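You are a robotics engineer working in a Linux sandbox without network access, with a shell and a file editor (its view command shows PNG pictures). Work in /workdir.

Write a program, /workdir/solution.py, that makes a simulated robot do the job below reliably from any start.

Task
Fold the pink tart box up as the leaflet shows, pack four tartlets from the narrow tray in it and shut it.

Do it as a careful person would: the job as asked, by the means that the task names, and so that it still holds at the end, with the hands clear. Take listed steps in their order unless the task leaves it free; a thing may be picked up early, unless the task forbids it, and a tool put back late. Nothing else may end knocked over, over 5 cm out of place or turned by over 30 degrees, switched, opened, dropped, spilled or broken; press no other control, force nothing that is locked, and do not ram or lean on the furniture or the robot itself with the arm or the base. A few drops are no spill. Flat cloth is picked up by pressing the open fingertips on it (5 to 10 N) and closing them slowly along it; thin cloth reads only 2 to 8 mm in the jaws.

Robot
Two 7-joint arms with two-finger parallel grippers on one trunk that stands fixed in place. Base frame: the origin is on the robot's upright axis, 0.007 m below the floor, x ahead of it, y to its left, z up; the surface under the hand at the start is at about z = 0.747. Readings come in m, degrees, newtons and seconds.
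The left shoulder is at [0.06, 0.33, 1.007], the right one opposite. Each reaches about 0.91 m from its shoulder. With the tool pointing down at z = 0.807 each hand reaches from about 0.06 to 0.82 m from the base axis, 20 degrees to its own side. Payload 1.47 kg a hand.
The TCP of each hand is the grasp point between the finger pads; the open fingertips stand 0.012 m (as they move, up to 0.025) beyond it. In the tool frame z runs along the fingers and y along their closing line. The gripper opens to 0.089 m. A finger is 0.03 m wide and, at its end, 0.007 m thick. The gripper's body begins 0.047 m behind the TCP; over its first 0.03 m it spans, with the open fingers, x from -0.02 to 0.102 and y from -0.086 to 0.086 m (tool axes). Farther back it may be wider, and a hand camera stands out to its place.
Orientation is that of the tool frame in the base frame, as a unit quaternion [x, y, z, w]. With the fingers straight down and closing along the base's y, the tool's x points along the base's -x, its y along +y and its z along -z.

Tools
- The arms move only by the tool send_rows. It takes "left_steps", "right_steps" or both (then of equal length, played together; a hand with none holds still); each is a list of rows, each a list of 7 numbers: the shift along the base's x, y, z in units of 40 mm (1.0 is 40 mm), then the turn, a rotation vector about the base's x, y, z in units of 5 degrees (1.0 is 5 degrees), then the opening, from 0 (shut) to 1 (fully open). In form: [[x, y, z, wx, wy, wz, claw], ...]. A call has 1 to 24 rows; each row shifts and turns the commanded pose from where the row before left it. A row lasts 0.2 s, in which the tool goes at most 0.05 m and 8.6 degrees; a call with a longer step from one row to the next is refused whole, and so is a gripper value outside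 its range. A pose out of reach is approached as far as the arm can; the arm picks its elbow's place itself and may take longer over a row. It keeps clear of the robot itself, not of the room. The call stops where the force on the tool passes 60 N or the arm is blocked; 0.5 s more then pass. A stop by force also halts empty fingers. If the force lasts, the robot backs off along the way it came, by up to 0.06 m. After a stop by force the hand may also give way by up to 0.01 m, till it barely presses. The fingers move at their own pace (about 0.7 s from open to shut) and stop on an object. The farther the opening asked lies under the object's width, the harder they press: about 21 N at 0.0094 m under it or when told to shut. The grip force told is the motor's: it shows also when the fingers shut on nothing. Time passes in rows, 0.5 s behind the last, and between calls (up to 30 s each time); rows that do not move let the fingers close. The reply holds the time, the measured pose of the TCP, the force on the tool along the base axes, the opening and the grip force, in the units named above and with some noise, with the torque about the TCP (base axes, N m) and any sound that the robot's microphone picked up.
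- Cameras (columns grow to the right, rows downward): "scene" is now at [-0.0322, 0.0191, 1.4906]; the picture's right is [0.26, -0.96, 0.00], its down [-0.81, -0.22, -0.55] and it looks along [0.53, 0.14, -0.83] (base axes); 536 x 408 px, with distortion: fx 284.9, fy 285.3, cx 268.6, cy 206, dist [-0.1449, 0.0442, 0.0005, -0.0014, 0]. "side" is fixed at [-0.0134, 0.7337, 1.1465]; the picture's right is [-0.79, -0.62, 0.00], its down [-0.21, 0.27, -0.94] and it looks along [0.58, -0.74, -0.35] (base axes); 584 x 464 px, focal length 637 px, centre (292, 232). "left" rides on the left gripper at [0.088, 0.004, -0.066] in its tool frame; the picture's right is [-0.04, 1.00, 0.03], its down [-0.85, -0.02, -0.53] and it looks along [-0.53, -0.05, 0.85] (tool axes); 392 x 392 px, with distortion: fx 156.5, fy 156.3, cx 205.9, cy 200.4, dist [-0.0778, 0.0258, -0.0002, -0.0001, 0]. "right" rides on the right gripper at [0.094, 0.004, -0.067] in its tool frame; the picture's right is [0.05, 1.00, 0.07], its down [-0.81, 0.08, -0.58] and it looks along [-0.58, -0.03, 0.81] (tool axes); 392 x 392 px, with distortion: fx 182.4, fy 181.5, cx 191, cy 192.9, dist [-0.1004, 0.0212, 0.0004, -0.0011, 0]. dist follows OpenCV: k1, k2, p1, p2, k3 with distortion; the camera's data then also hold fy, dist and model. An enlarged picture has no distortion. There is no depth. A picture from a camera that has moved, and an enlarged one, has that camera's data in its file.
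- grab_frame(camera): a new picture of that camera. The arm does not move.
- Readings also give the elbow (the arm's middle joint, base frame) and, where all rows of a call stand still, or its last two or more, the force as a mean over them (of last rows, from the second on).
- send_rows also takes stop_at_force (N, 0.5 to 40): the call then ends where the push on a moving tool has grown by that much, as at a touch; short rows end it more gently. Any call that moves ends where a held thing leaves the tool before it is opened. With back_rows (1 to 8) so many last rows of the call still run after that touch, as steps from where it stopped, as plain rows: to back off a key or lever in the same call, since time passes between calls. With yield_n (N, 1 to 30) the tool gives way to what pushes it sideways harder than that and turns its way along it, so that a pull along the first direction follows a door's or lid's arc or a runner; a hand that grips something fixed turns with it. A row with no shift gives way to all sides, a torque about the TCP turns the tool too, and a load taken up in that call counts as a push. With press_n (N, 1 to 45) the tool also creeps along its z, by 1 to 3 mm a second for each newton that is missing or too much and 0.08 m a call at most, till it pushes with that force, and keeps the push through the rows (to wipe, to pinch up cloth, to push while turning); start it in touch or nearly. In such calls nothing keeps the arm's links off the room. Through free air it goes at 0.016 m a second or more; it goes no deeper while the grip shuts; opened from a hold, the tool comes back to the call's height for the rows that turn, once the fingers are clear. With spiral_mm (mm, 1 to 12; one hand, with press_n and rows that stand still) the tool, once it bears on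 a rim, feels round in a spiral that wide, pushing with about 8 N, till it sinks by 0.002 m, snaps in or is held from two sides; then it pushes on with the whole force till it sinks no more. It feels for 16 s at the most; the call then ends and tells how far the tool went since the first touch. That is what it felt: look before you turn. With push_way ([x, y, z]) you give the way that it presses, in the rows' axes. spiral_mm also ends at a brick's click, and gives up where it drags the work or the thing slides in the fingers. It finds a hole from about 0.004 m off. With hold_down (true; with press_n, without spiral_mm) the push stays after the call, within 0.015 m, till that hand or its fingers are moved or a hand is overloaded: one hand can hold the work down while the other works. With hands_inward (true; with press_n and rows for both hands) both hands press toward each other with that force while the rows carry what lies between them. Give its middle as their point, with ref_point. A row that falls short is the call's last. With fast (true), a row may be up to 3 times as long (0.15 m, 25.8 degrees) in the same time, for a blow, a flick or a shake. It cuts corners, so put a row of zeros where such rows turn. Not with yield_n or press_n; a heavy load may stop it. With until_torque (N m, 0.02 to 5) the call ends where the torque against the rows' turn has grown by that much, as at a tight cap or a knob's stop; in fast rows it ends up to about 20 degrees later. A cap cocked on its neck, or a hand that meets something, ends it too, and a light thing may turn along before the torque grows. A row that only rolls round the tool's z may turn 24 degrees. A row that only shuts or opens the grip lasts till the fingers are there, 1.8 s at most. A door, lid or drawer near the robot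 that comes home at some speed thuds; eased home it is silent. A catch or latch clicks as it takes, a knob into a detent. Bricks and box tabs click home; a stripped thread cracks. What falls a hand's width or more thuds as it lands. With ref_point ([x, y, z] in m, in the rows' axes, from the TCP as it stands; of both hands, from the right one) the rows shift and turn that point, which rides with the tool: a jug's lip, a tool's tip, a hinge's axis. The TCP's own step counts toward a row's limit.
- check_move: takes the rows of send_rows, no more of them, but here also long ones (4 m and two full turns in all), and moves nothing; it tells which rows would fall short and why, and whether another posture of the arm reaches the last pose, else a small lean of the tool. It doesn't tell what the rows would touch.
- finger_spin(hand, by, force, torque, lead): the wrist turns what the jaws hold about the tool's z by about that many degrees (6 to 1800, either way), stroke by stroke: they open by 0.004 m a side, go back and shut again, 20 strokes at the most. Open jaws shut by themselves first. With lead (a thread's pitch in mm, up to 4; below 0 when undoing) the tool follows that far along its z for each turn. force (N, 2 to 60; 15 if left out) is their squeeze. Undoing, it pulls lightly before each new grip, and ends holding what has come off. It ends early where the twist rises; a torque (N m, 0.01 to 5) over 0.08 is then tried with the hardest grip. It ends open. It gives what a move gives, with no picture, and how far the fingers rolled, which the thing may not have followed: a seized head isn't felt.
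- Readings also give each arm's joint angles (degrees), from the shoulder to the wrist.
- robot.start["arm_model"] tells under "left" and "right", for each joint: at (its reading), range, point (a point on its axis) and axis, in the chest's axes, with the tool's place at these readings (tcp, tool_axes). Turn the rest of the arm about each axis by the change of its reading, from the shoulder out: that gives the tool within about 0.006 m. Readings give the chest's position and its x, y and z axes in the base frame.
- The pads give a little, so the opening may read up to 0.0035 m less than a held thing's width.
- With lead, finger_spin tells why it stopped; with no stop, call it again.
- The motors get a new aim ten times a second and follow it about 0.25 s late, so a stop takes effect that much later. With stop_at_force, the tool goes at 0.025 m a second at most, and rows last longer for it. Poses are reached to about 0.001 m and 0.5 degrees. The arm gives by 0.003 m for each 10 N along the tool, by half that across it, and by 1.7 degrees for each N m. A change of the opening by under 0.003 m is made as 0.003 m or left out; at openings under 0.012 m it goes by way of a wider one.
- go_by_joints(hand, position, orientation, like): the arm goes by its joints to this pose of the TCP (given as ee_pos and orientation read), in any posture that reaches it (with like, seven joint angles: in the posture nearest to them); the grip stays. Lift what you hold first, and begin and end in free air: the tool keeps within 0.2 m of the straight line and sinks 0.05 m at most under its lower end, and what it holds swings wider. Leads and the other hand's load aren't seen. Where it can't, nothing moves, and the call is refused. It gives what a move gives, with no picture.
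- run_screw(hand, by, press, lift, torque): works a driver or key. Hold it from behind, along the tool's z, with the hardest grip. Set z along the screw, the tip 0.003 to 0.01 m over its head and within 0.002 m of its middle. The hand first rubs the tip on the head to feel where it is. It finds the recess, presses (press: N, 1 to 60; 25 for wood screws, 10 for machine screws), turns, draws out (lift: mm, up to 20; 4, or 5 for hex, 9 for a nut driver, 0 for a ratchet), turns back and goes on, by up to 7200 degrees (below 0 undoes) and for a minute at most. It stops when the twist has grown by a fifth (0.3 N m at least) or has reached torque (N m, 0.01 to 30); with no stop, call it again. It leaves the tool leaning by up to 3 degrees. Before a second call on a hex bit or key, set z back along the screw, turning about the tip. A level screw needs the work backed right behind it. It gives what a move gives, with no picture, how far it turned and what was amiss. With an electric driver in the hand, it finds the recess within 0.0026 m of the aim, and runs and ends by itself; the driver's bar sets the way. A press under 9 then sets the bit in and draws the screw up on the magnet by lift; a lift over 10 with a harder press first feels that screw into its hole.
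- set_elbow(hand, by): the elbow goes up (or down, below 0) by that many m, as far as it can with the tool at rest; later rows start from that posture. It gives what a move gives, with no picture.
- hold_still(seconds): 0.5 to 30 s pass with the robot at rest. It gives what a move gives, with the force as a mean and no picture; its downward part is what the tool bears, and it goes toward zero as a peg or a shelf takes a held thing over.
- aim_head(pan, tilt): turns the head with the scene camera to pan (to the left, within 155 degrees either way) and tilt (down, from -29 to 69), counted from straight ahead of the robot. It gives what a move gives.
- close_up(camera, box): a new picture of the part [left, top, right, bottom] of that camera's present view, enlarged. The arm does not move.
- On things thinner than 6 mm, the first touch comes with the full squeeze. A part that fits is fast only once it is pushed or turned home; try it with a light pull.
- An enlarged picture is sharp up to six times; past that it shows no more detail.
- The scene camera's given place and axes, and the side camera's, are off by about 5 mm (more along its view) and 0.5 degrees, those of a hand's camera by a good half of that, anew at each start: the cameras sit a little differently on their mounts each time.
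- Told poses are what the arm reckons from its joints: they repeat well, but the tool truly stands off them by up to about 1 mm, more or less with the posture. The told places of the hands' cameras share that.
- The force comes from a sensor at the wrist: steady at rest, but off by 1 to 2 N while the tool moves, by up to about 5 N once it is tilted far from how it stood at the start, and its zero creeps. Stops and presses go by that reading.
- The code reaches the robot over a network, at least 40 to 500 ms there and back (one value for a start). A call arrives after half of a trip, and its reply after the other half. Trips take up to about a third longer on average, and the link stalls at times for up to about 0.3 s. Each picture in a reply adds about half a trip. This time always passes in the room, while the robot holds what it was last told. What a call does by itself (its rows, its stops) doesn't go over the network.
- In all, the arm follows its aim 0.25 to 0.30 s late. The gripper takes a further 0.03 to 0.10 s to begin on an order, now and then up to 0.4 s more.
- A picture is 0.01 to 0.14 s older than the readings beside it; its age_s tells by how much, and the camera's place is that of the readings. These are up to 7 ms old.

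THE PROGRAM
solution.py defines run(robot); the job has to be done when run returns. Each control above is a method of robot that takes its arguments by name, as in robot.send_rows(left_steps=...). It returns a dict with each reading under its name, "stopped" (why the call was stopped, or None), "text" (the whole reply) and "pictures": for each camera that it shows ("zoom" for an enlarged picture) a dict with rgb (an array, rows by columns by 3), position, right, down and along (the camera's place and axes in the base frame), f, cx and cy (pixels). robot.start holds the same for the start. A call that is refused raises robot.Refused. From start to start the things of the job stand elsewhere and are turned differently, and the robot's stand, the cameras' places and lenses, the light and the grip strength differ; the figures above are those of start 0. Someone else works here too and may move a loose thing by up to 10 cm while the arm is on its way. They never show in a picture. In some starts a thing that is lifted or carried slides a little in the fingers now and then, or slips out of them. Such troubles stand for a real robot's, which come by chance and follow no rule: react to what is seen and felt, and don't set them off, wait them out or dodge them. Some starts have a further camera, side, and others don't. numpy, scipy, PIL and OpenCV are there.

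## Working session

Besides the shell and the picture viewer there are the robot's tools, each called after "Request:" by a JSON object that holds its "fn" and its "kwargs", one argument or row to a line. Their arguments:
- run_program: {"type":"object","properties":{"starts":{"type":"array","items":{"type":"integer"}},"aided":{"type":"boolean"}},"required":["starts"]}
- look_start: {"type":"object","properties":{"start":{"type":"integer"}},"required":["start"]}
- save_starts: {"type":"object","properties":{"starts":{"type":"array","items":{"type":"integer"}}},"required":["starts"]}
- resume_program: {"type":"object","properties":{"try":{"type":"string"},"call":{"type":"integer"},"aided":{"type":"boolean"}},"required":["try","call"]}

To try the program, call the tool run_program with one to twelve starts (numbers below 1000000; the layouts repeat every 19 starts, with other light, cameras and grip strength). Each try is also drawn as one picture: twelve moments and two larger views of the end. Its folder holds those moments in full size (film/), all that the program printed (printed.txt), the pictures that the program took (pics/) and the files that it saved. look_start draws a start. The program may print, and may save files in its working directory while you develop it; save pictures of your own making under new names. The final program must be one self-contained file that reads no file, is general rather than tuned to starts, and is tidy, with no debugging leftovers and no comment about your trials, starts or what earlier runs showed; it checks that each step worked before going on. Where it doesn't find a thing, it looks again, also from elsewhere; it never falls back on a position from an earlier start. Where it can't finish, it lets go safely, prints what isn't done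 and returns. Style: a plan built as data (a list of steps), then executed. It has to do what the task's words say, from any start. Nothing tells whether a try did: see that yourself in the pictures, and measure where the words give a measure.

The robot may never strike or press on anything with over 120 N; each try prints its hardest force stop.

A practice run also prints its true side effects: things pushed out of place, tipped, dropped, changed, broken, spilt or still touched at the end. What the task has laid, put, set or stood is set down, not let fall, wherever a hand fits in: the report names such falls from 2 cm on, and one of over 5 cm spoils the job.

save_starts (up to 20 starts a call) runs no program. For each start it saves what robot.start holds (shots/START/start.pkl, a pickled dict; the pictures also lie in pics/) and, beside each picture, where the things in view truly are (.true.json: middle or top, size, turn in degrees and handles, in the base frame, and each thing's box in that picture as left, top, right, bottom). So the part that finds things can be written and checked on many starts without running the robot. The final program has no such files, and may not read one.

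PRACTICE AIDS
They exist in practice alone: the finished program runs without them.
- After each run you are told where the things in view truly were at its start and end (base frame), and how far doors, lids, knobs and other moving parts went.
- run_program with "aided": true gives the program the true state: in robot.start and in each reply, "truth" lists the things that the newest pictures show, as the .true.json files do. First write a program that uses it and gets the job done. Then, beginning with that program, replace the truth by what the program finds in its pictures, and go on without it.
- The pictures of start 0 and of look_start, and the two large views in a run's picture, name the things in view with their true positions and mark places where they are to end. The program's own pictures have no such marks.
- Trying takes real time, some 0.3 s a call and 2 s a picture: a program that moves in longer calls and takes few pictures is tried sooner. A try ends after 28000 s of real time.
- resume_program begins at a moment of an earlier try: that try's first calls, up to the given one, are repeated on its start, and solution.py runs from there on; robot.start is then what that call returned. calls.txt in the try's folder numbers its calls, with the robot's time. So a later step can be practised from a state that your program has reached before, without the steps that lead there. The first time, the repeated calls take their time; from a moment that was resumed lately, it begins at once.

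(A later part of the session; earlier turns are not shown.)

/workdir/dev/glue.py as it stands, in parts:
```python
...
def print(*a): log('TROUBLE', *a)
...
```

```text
truly, parts that move: pink tart box left side turns from 90 (shut) to 0 (open) degrees: -0 at the start, -0 to 149.9 on the way, 89.5 at the end; pink tart box front wall turns from 90 (shut) to 0 (open) degrees: -0 at the start, -0 to 90.5 on the way, 89.5 at the end; pink tart box left front ear turns from 90 (shut) to 0 (open) degrees: -0 at the start, -27.7 to 147.9 on the way, 89.6 at the end; pink tart box wall top turns from 90 (shut) to 0 (open) degrees: -0 at the start, -0 to 89.3 on the way, 87.7 at the end; pink tart box inner wall turns from 90 (shut) to 0 (open) degrees: -0 at the start, -0 to 126.4 on the way, 91.6 at the end; pink tart box back wall turns from 90 (shut) to 0 (open) degrees: -0 at the start, -2.4 to 90.4 on the way, 87.9 at the end; pink tart box right front ear turns from 90 (shut) to 0 (open) degrees: -0 at the start, -30.7 to 151.4 on the way, 89.6 at the end; pink tart box right side turns from 90 (shut) to 0 (open) degrees: -0 at the start, -0 to 150.8 on the way, 89.6 at the end
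peel the near wing: the left hand does not feel the card
The box is packed and shut.

start 249: the program ran to its end; ended at 1425 s after 786 calls; force stops 0; side effects: none; picture: runs/107_start249/film.png
truly, at the start (base frame, m): pink tart box middle [0.516, -0.158, 0.734], turned 163.0 degrees; tartlet middle [0.7, 0.127, 0.748], turned -165.0 degrees; pink tart box inside top [0.516, -0.159, 0.735], turned 163.0 degrees; tartlet middle [0.578, 0.19, 0.748], turned 14.0 degrees; tartlet middle [0.778, 0.099, 0.748], turned 109.0 degrees; tartlet middle [0.63, 0.149, 0.748], turned 11.0 degrees; pink tart box right side middle [0.408, -0.124, 0.734], turned to -0.0 degrees (shut 90.0, open 0.0); pink tart box front wall middle [0.551, -0.046, 0.734], turned to -0.0 degrees (shut 90.0, open 0.0); pink tart box right front ear middle [0.443, -0.013, 0.734], turned to -0.0 degrees (shut 90.0, open 0.0); pink tart box wall top middle [0.56, -0.018, 0.734], turned to -0.0 degrees (shut 90.0, open 0.0); pink tart box back wall middle [0.482, -0.269, 0.734], turned to -0.0 degrees (shut 90.0, open 0.0); pink tart box inner wall middle [0.568, 0.01, 0.734], turned to -0.0 degrees (shut 90.0, open 0.0); pink tart box left side middle [0.625, -0.191, 0.734], turned to -0.0 degrees (shut 90.0, open 0.0); pink tart box right back ear middle [0.375, -0.235, 0.734], turned to 0.0 degrees (shut 90.0, open 0.0); seal ring middle [0.504, 0.264, 0.737], turned -70.0 degrees; pink tart box left front ear middle [0.659, -0.08, 0.734], turned to -0.0 degrees (shut 90.0, open 0.0)
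truly, at the end (base frame, m): pink tart box middle [0.507, -0.035, 0.734], turned -177.0 degrees; tartlet middle [0.543, -0.064, 0.746], turned 117.0 degrees; pink tart box inside top [0.507, -0.037, 0.735], turned -177.0 degrees; tartlet middle [0.54, 0.006, 0.746], turned -87.0 degrees; tartlet middle [0.473, -0.069, 0.746], turned -71.0 degrees; tartlet middle [0.469, 0.001, 0.746], turned -58.0 degrees; drip tray middle [0.533, 0.419, 0.742], turned -154.0 degrees; seal ring middle [0.504, 0.264, 0.737], turned -70.0 degrees; pump barrel middle [0.591, 0.317, 0.758], turned -117.0 degrees; pink tart box right back ear middle [0.454, -0.126, 0.761], turned to 89.5 degrees (shut 90.0, open 0.0)
truly, parts that move: pink tart box right side turns from 90 (shut) to 0 (open) degrees: -0 at the start, -0 to 151.3 on the way, 89.5 at the end; pink tart box front wall turns from 90 (shut) to 0 (open) degrees: -0 at the start, -0 to 90.5 on the way, 89.5 at the end; pink tart box right front ear turns from 90 (shut) to 0 (open) degrees: -0 at the start, -33 to 153.7 on the way, 89.6 at the end; pink tart box wall top turns from 90 (shut) to 0 (open) degrees: -0 at the start, -2.4 to 90 on the way, 88.3 at the end; pink tart box back wall turns from 90 (shut) to 0 (open) degrees: -0 at the start, -1.4 to 90.4 on the way, 88 at the end; pink tart box inner wall turns from 90 (shut) to 0 (open) degrees: -0 at the start, -0.1 to 128.7 on the way, 90.9 at the end; pink tart box left side turns from 90 (shut) to 0 (open) degrees: -0 at the start, -0 to 149 on the way, 89.5 at the end; pink tart box right back ear turns from 90 (shut) to 0 (open) degrees: 0 at the start, -32.9 to 151.7 on the way, 89.5 at the end
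peel the near side: the left hand does not feel the card
peel the near wing: the left hand does not feel the card
The box is packed and shut.

start 240: the program ran to its end; ended at 1311 s after 781 calls; force stops 0; side effects: none; picture: runs/107_start240/film.png
truly, at the start (base frame, m): pink tart box middle [0.527, -0.195, 0.74], turned -175.0 degrees; tartlet middle [0.478, 0.125, 0.755], turned -68.0 degrees; pink tart box inside top [0.527, -0.197, 0.741], turned -175.0 degrees; tartlet middle [0.616, 0.15, 0.755], turned 0.0 degrees; tartlet middle [0.533, 0.156, 0.755], turned -179.0 degrees; tartlet middle [0.711, 0.155, 0.755], turned -173.0 degrees; pink tart box back wall middle [0.537, -0.312, 0.74], turned to -0.0 degrees (shut 90.0, open 0.0); pink tart box left back ear middle [0.649, -0.301, 0.74], turned to 0.0 degrees (shut 90.0, open 0.0); pink tart box left side middle [0.64, -0.186, 0.74], turned to -0.0 degrees (shut 90.0, open 0.0); pink tart box right back ear middle [0.424, -0.321, 0.74], turned to 0.0 degrees (shut 90.0, open 0.0); pink tart box lid middle [0.546, -0.424, 0.74], turned to 0.0 degrees (shut 90.0, open 0.0); pink tart box right side middle [0.414, -0.205, 0.74], turned to -0.0 degrees (shut 90.0, open 0.0); pink tart box left lid wing middle [0.65, -0.419, 0.74], turned to 0.0 degrees (shut 90.0, open 0.0); pump barrel middle [0.498, 0.242, 0.765], turned -75.0 degrees; pink tart box front wall middle [0.517, -0.079, 0.74], turned to -0.0 degrees (shut 90.0, open 0.0); pink tart box left front ear middle [0.629, -0.07, 0.74], turned to -0.0 degrees (shut 90.0, open 0.0)
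truly, at the end (base frame, m): pink tart box middle [0.518, -0.084, 0.74], turned -178.0 degrees; tartlet middle [0.556, -0.116, 0.753], turned 135.0 degrees; pink tart box inside top [0.518, -0.085, 0.741], turned -178.0 degrees; tartlet middle [0.553, -0.044, 0.753], turned 57.0 degrees; tartlet middle [0.487, -0.117, 0.753], turned 178.0 degrees; tartlet middle [0.482, -0.049, 0.753], turned -101.0 degrees; drip tray middle [0.42, 0.389, 0.748], turned -83.0 degrees; seal ring middle [0.371, 0.29, 0.743], turned -56.0 degrees; plunger spring middle [0.502, 0.312, 0.752], turned -118.0 degrees; custard pump stand middle [0.514, 0.539, 0.777], turned -133.0 degrees; plunger knob middle [0.542, 0.374, 0.752], turned 111.0 degrees; hopper lid middle [0.365, 0.649, 0.752], turned -101.0 degrees; pump barrel middle [0.498, 0.242, 0.765], turned -75.0 degrees; pink tart box right back ear middle [0.464, -0.173, 0.767], turned to 89.5 degrees (shut 90.0, open 0.0); pink tart box back wall middle [0.522, -0.174, 0.767], turned to 87.9 degrees (shut 90.0, open 0.0); pump nozzle middle [0.636, 0.424, 0.768], turned -89.0 degrees
truly, parts that move: pink tart box back wall turns from 90 (shut) to 0 (open) degrees: -0 at the start, -0.9 to 90.4 on the way, 87.9 at the end; pink tart box left back ear turns from 90 (shut) to 0 (open) degrees: 0 at the start, -27.2 to 149.8 on the way, 89.5 at the end; pink tart box left side turns from 90 (shut) to 0 (open) degrees: -0 at the start, -0 to 148.9 on the way, 89.6 at the end; pink tart box right back ear turns from 90 (shut) to 0 (open) degrees: 0 at the start, -27.7 to 152.3 on the way, 89.5 at the end; pink tart box lid turns from 90 (shut) to 0 (open) degrees: 0 at the start, -1.6 to 93.5 on the way, 93.5 at the end; pink tart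 box right side turns from 90 (shut) to 0 (open) degrees: -0 at the start, -0 to 149.9 on the way, 89.4 at the end; pink tart box left lid wing turns from 90 (shut) to 0 (open) degrees: 0 at the start, 0 to 163.3 on the way, 92 at the end; pink tart box front wall turns from 90 (shut) to 0 (open) degrees: -0 at the start, -0 to 90.5 on the way, 89.5 at the end
peel the near side: the left hand does not feel the card
peel the near wing: the left hand does not feel the card
pack tartlet 1: the tartlet is not where it should be
The box is packed and shut.
```

```bash
cd /workdir && grep -c DEV solution.py; cmp solution.py dev/clean_v3.py && echo same; wc -l solution.py; python3 -m py_compile solution.py && echo compiled; grep -n -E "open\(|truth|imwrite|pickle|\.save\(|np\.load" solution.py; ls runs | grep '^107'; ls runs/107_start230 runs/107_start230/film
```

```text
0
same
1741 solution.py
compiled
176:    def laid_open(self):
1035:    frame = box.laid_open().crease(panel)
1057:    push = Push(-force * box.laid_open().crease(panel)[:3, 0], 1.0, 25)
1079:    frame, reach, along = box.laid_open().crease(panel), length(panel), along + aside * toward
107_start219
107_start220
107_start222
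107_start223
107_start224
107_start225
107_start226
107_start227
107_start228
107_start230
107_start240
107_start249
runs/107_start230:
calls.txt
film
film.png
pics
printed.txt
solution.py

runs/107_start230/film:
00_0s.png
01_32s.png
02_68s.png
03_116s.png
04_174s.png
05_278s.png
06_384s.png
07_566s.png
08_667s.png
09_822s.png
10_961s.png
11_1144s.png
```

```bash
cd /workdir && grep -n -i -E "#.*(trial|start [0-9]|earlier run|run [0-9]|debug|todo)" solution.py; grep -n "print(" solution.py; sed -n 1,60p solution.py; tail -90 solution.py
```

```text
1529:                print(f"peel the {panel}: {slip}")
1725:            print(f"{step.name}: not yet as it should be")
1728:            print(f"{step.name}: {trouble}")
1740:        print(f"stand clear: {trouble}")
1741:    print("Not done: " + "; ".join(step.name for step in remaining) if remaining else "The box is packed and shut.")
"""Fold the pink tart box, pack four tartlets in it and shut it.

Lengths are in mm, angles in degrees, forces in N; poses are 4 x 4 matrices.
"""
import re
from collections import namedtuple
from itertools import product

import cv2
import numpy as np
from scipy.spatial.transform import Rotation


class Trouble(Exception):
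    """A step did not go as it should."""


class NoWay(Trouble):
    """The arms cannot get there."""


class Unseen(Trouble):
    """The pictures do not show the box."""


class Moved(Trouble):
    """A thing is no longer where the motion was planned for."""


class Slipped(Trouble):
    """What the fingers held or led has left them."""


# ---------------------------------------------------------------- geometry

def vec(*values):
    return np.array(values, float)


def unit(v):
    return np.asarray(v, float) / np.linalg.norm(v, axis=-1, keepdims=True)


def shift(x=0.0, y=0.0, z=0.0):
    pose = np.eye(4)
    pose[:3, 3] = x, y, z
    return pose


def turn(x=0.0, y=0.0, z=0.0):
    """The pose that turns by this rotation vector."""
    pose = np.eye(4)
    pose[:3, :3] = cv2.Rodrigues(np.radians(vec(x, y, z)))[0]
    return pose


def place(pose, points):
    return np.asarray(points, float) @ pose[:3, :3].T + pose[:3, 3]


        self.stand_back()
        seen = self.eyes.tartlets()
        self.tartlets = seen[apart(seen, np.vstack(np.linspace(self.tray, self.box.middle, 5))) < 140]
        self.look()
        blocked = self.blocked()
        packed = blocked.sum(axis=1) == 1
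        if packed.sum() >= count:
            return True
        if packed.all():
            raise Trouble("no further tartlet is to be seen")
        tartlet = self.tartlets[np.argmax(~packed * (self.tartlets[:, 0] + 1000 * blocked.any(axis=1)))]
        slot = SLOTS[np.argmin(blocked[packed].any(axis=0))]
        stroke = self.bring(hand, self.grips(tartlet, slot))
        for stage in (1, 2):
            tartlet = self.sight(hand, tartlet)
            ways = stroke._replace(arguments=(tartlet, *stroke.arguments[1:]))()
            hand.go([ways[stage]])
        width = hand.grip_gently()
        self.convey(hand, tartlet, [way._replace(width=width) for way in ways[2:-1]])
        hand.go([way._replace(width=60) for way in (ways[-2], *ways[-2:])])
        self.sight(hand, place(self.box.frame(), slot))
        return packed.sum() + 1 >= count

    def shut(self):
        self.together((self.rig.right, self.strokes(lead_lid, (25, 12)), self.strokes(tuck_flap, flips=[False])))
        self.assume({"near back ear": 90, "far back ear": 90})
        self.expect({"back wall": 89, "lid": 91, "flap": 88})
        wall, lid, flap = (self.box.angle[panel] for panel in BACK)
        return wall > 83 and wall + lid > 176 and flap > 70


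# ---------------------------------------------------------------- the plan

# What a step is for, what does it, with which arguments, and which creases it changes.
Step = namedtuple("Step", "name act arguments creases", defaults=((), ()))

EARS = ("near back ear", "far back ear", "near front ear", "far front ear")
FRONT = ("front wall", "wall top", "inner wall")
BACK = ("back wall", "lid", "flap")

PLAN = [
    Step("find the blank and the tartlets", Job.survey),
    Step("raise the near side", Job.side, ["near side"], ["near side"]),
    Step("make room round the blank", Job.make_room),
    Step("raise the far side", Job.side, ["far side"], ["far side"]),
    *[Step(f"turn in the {ear}", Job.ear, [ear], [ear]) for ear in EARS],
    Step("raise the front wall", Job.front_wall, creases=FRONT),
    Step("lock the inner wall over the ears", Job.inner_wall, creases=FRONT),
    Step("make room round the lid", Job.make_room),
    Step("raise the back wall and the lid", Job.back_wall, creases=BACK),
    *[Step(f"fold the {wing}", Job.wing, [wing], [wing]) for wing in ("near wing", "far wing")],
    Step("fold the flap and stand the lid up", Job.flap, creases=BACK),
    Step("see that the inner wall is still locked", Job.inner_wall, creases=FRONT),
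    Step("make room before the box", Job.make_room, [55]),
    *[Step(f"pack tartlet {count}", Job.pack, [count]) for count in (1, 2, 3, 4)],
    Step("shut the lid", Job.shut, creases=BACK),
]

# For each try at a step, the room that the hands must leave each other.
MARGINS = (7, 7, 0, 12, 0, 7)


def do_step(job, step):
    """Do a step until its own check says that it has worked."""
    job.touched, upset = step.creases, False
    for margin in MARGINS:
        job.margin = margin
        try:
            if upset:
                job.recover()
            if step.act(job, *step.arguments):
                return True
            upset = False
            print(f"{step.name}: not yet as it should be")
        except (Trouble, job.rig.robot.Refused) as trouble:
            upset = True
            print(f"{step.name}: {trouble}")
    return False


def run(robot):
    job, remaining = Job(robot), list(PLAN)
    while remaining and do_step(job, remaining[0]):
        remaining.pop(0)
    try:
        job.retreat()
        job.stand_back()
    except (Trouble, robot.Refused) as trouble:
        print(f"stand clear: {trouble}")
    print("Not done: " + "; ".join(step.name for step in remaining) if remaining else "The box is packed and shut.")
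```

```bash
cd /workdir && cmp solution.py runs/107_start230/solution.py && echo "same as run"; python3 - <<'E'
import glob
from PIL import Image, ImageDraw
ds=sorted(glob.glob('runs/107_start*'))
ims=[]
for d in ds:
    f=sorted(glob.glob(d+'/film/*'))[-1]
    im=Image.open(f).convert('RGB'); print(f, im.size, Image.open(d+'/film.png').size)
    im=im.resize((480,int(480*im.size[1]/im.size[0])))
    ImageDraw.Draw(im).text((5,5),d[-3:],fill=(255,0,0))
    ims.append(im)
h=max(i.size[1] for i in ims)
M=Image.new('RGB',(480*4,h*3))
for k,i in enumerate(ims): M.paste(i,(480*(k%4),h*(k//4)))
M.save('/tmp/m107.png')
E
for d in runs/107_start*; do echo "$d: $(tail -1 $d/printed.txt)"; done
```

```text
same as run
runs/107_start219/film/11_1071s.png (640, 400) (1280, 1000)
runs/107_start220/film/11_1164s.png (640, 400) (1280, 1000)
runs/107_start222/film/11_1063s.png (640, 400) (1280, 1000)
runs/107_start223/film/11_1342s.png (640, 400) (1280, 1000)
runs/107_start224/film/11_1058s.png (640, 400) (1280, 1000)
runs/107_start225/film/11_1214s.png (640, 400) (1280, 1000)
runs/107_start226/film/11_1193s.png (640, 400) (1280, 1000)
runs/107_start227/film/11_1080s.png (640, 400) (1280, 1000)
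runs/107_start228/film/11_1151s.png (640, 400) (1280, 1000)
runs/107_start230/film/11_1144s.png (640, 400) (1280, 1000)
runs/107_start240/film/11_1311s.png (640, 400) (1280, 1000)
runs/107_start249/film/11_1425s.png (640, 400) (1280, 1000)
runs/107_start219: The box is packed and shut.
runs/107_start220: The box is packed and shut.
runs/107_start222: The box is packed and shut.
runs/107_start223: The box is packed and shut.
runs/107_start224: The box is packed and shut.
runs/107_start225: The box is packed and shut.
runs/107_start226: The box is packed and shut.
runs/107_start227: The box is packed and shut.
runs/107_start228: The box is packed and shut.
runs/107_start230: The box is packed and shut.
runs/107_start240: The box is packed and shut.
runs/107_start249: The box is packed and shut.
```

View /workdir/runs/107_start240/film.png

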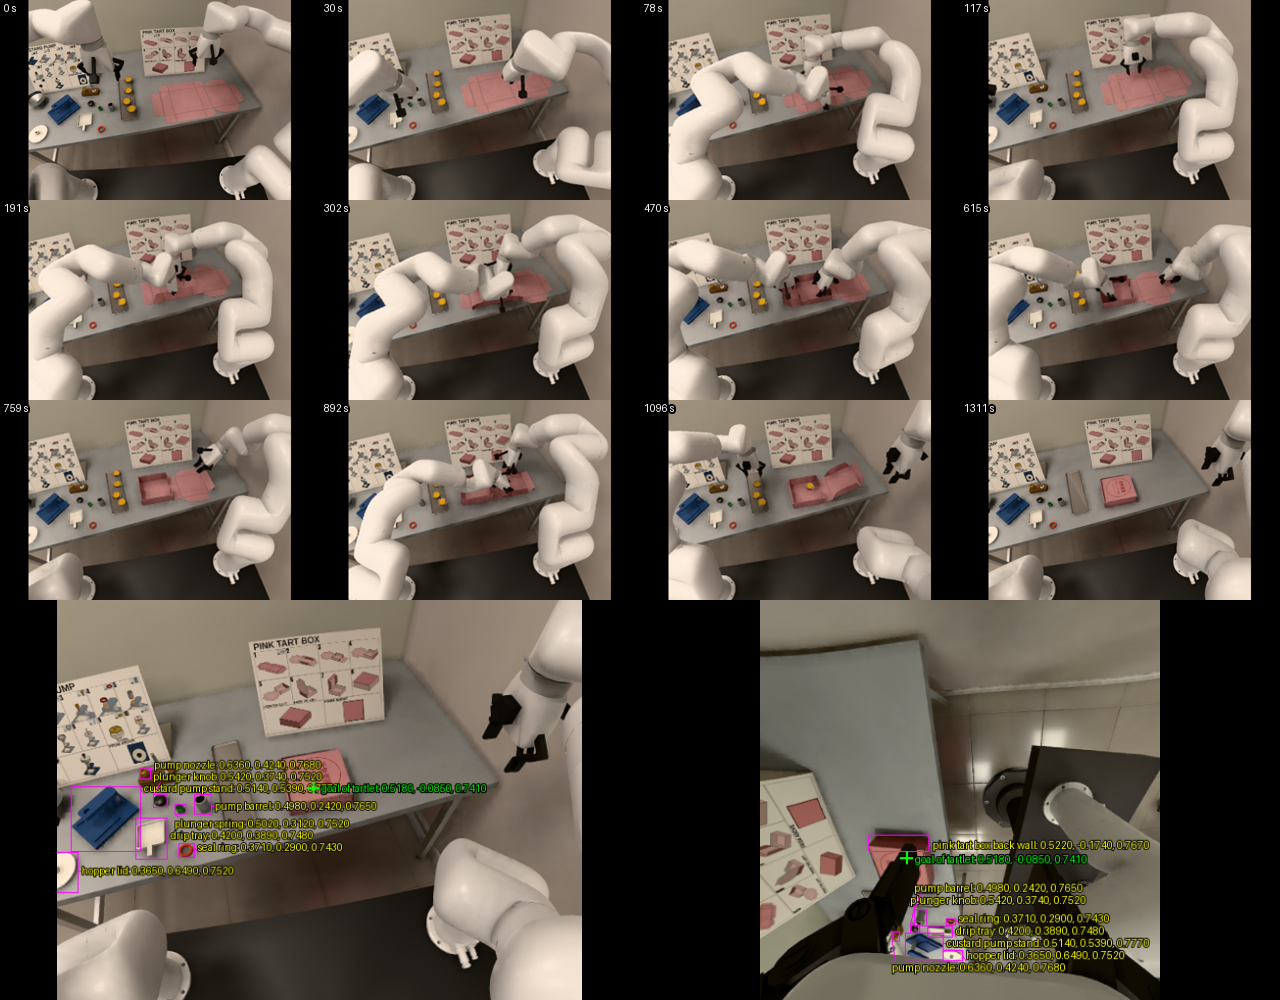

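View /tmp/m107.png

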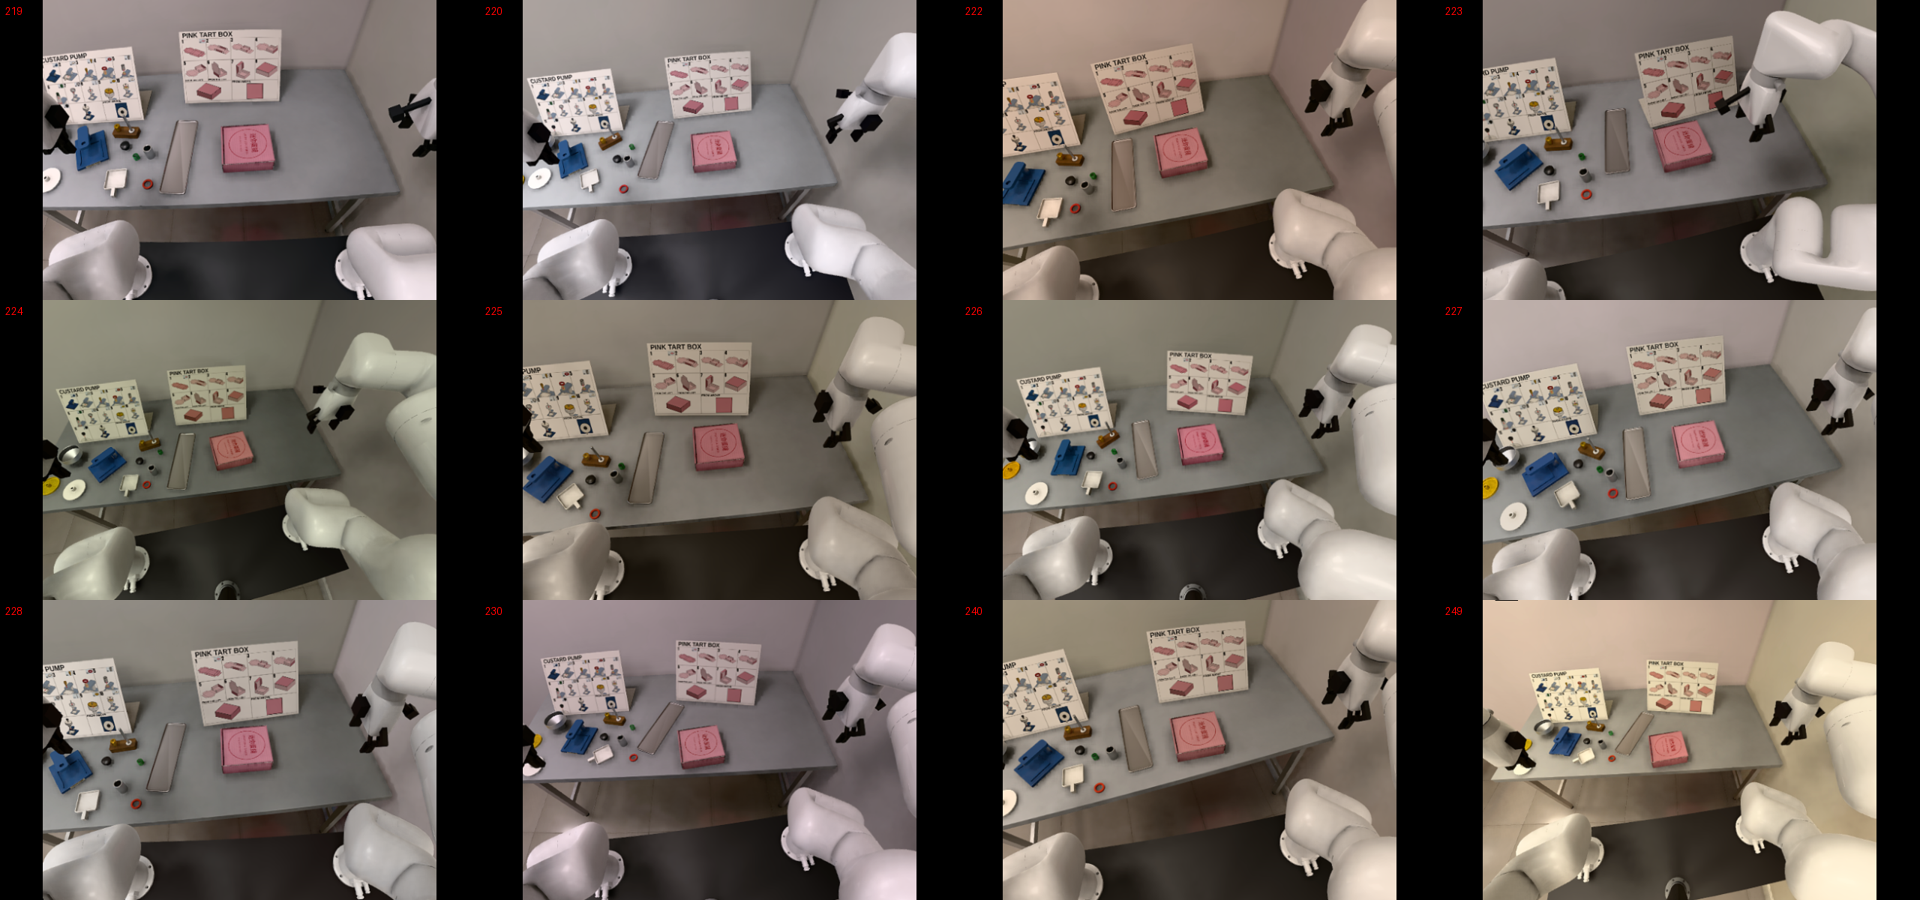

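```bash
cd /workdir && for d in runs/107_start*; do echo "== $d"; cat $d/printed.txt; done
```

```text
== runs/107_start219
The box is packed and shut.
== runs/107_start220
The box is packed and shut.
== runs/107_start222
The box is packed and shut.
== runs/107_start223
raise the near side: the hands do not both fit at the box
raise the near side: the hands do not both fit at the box
The box is packed and shut.
== runs/107_start224
The box is packed and shut.
== runs/107_start225
The box is packed and shut.
== runs/107_start226
peel the near wing: the left hand does not feel the card
The box is packed and shut.
== runs/107_start227
The box is packed and shut.
== runs/107_start228
peel the near wing: the left hand does not feel the card
The box is packed and shut.
== runs/107_start230
peel the near side: the left hand does not feel the card
The box is packed and shut.
== runs/107_start240
peel the near side: the left hand does not feel the card
peel the near wing: the left hand does not feel the card
pack tartlet 1: the tartlet is not where it should be
The box is packed and shut.
== runs/107_start249
peel the near side: the left hand does not feel the card
peel the near wing: the left hand does not feel the card
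The box is packed and shut.
```

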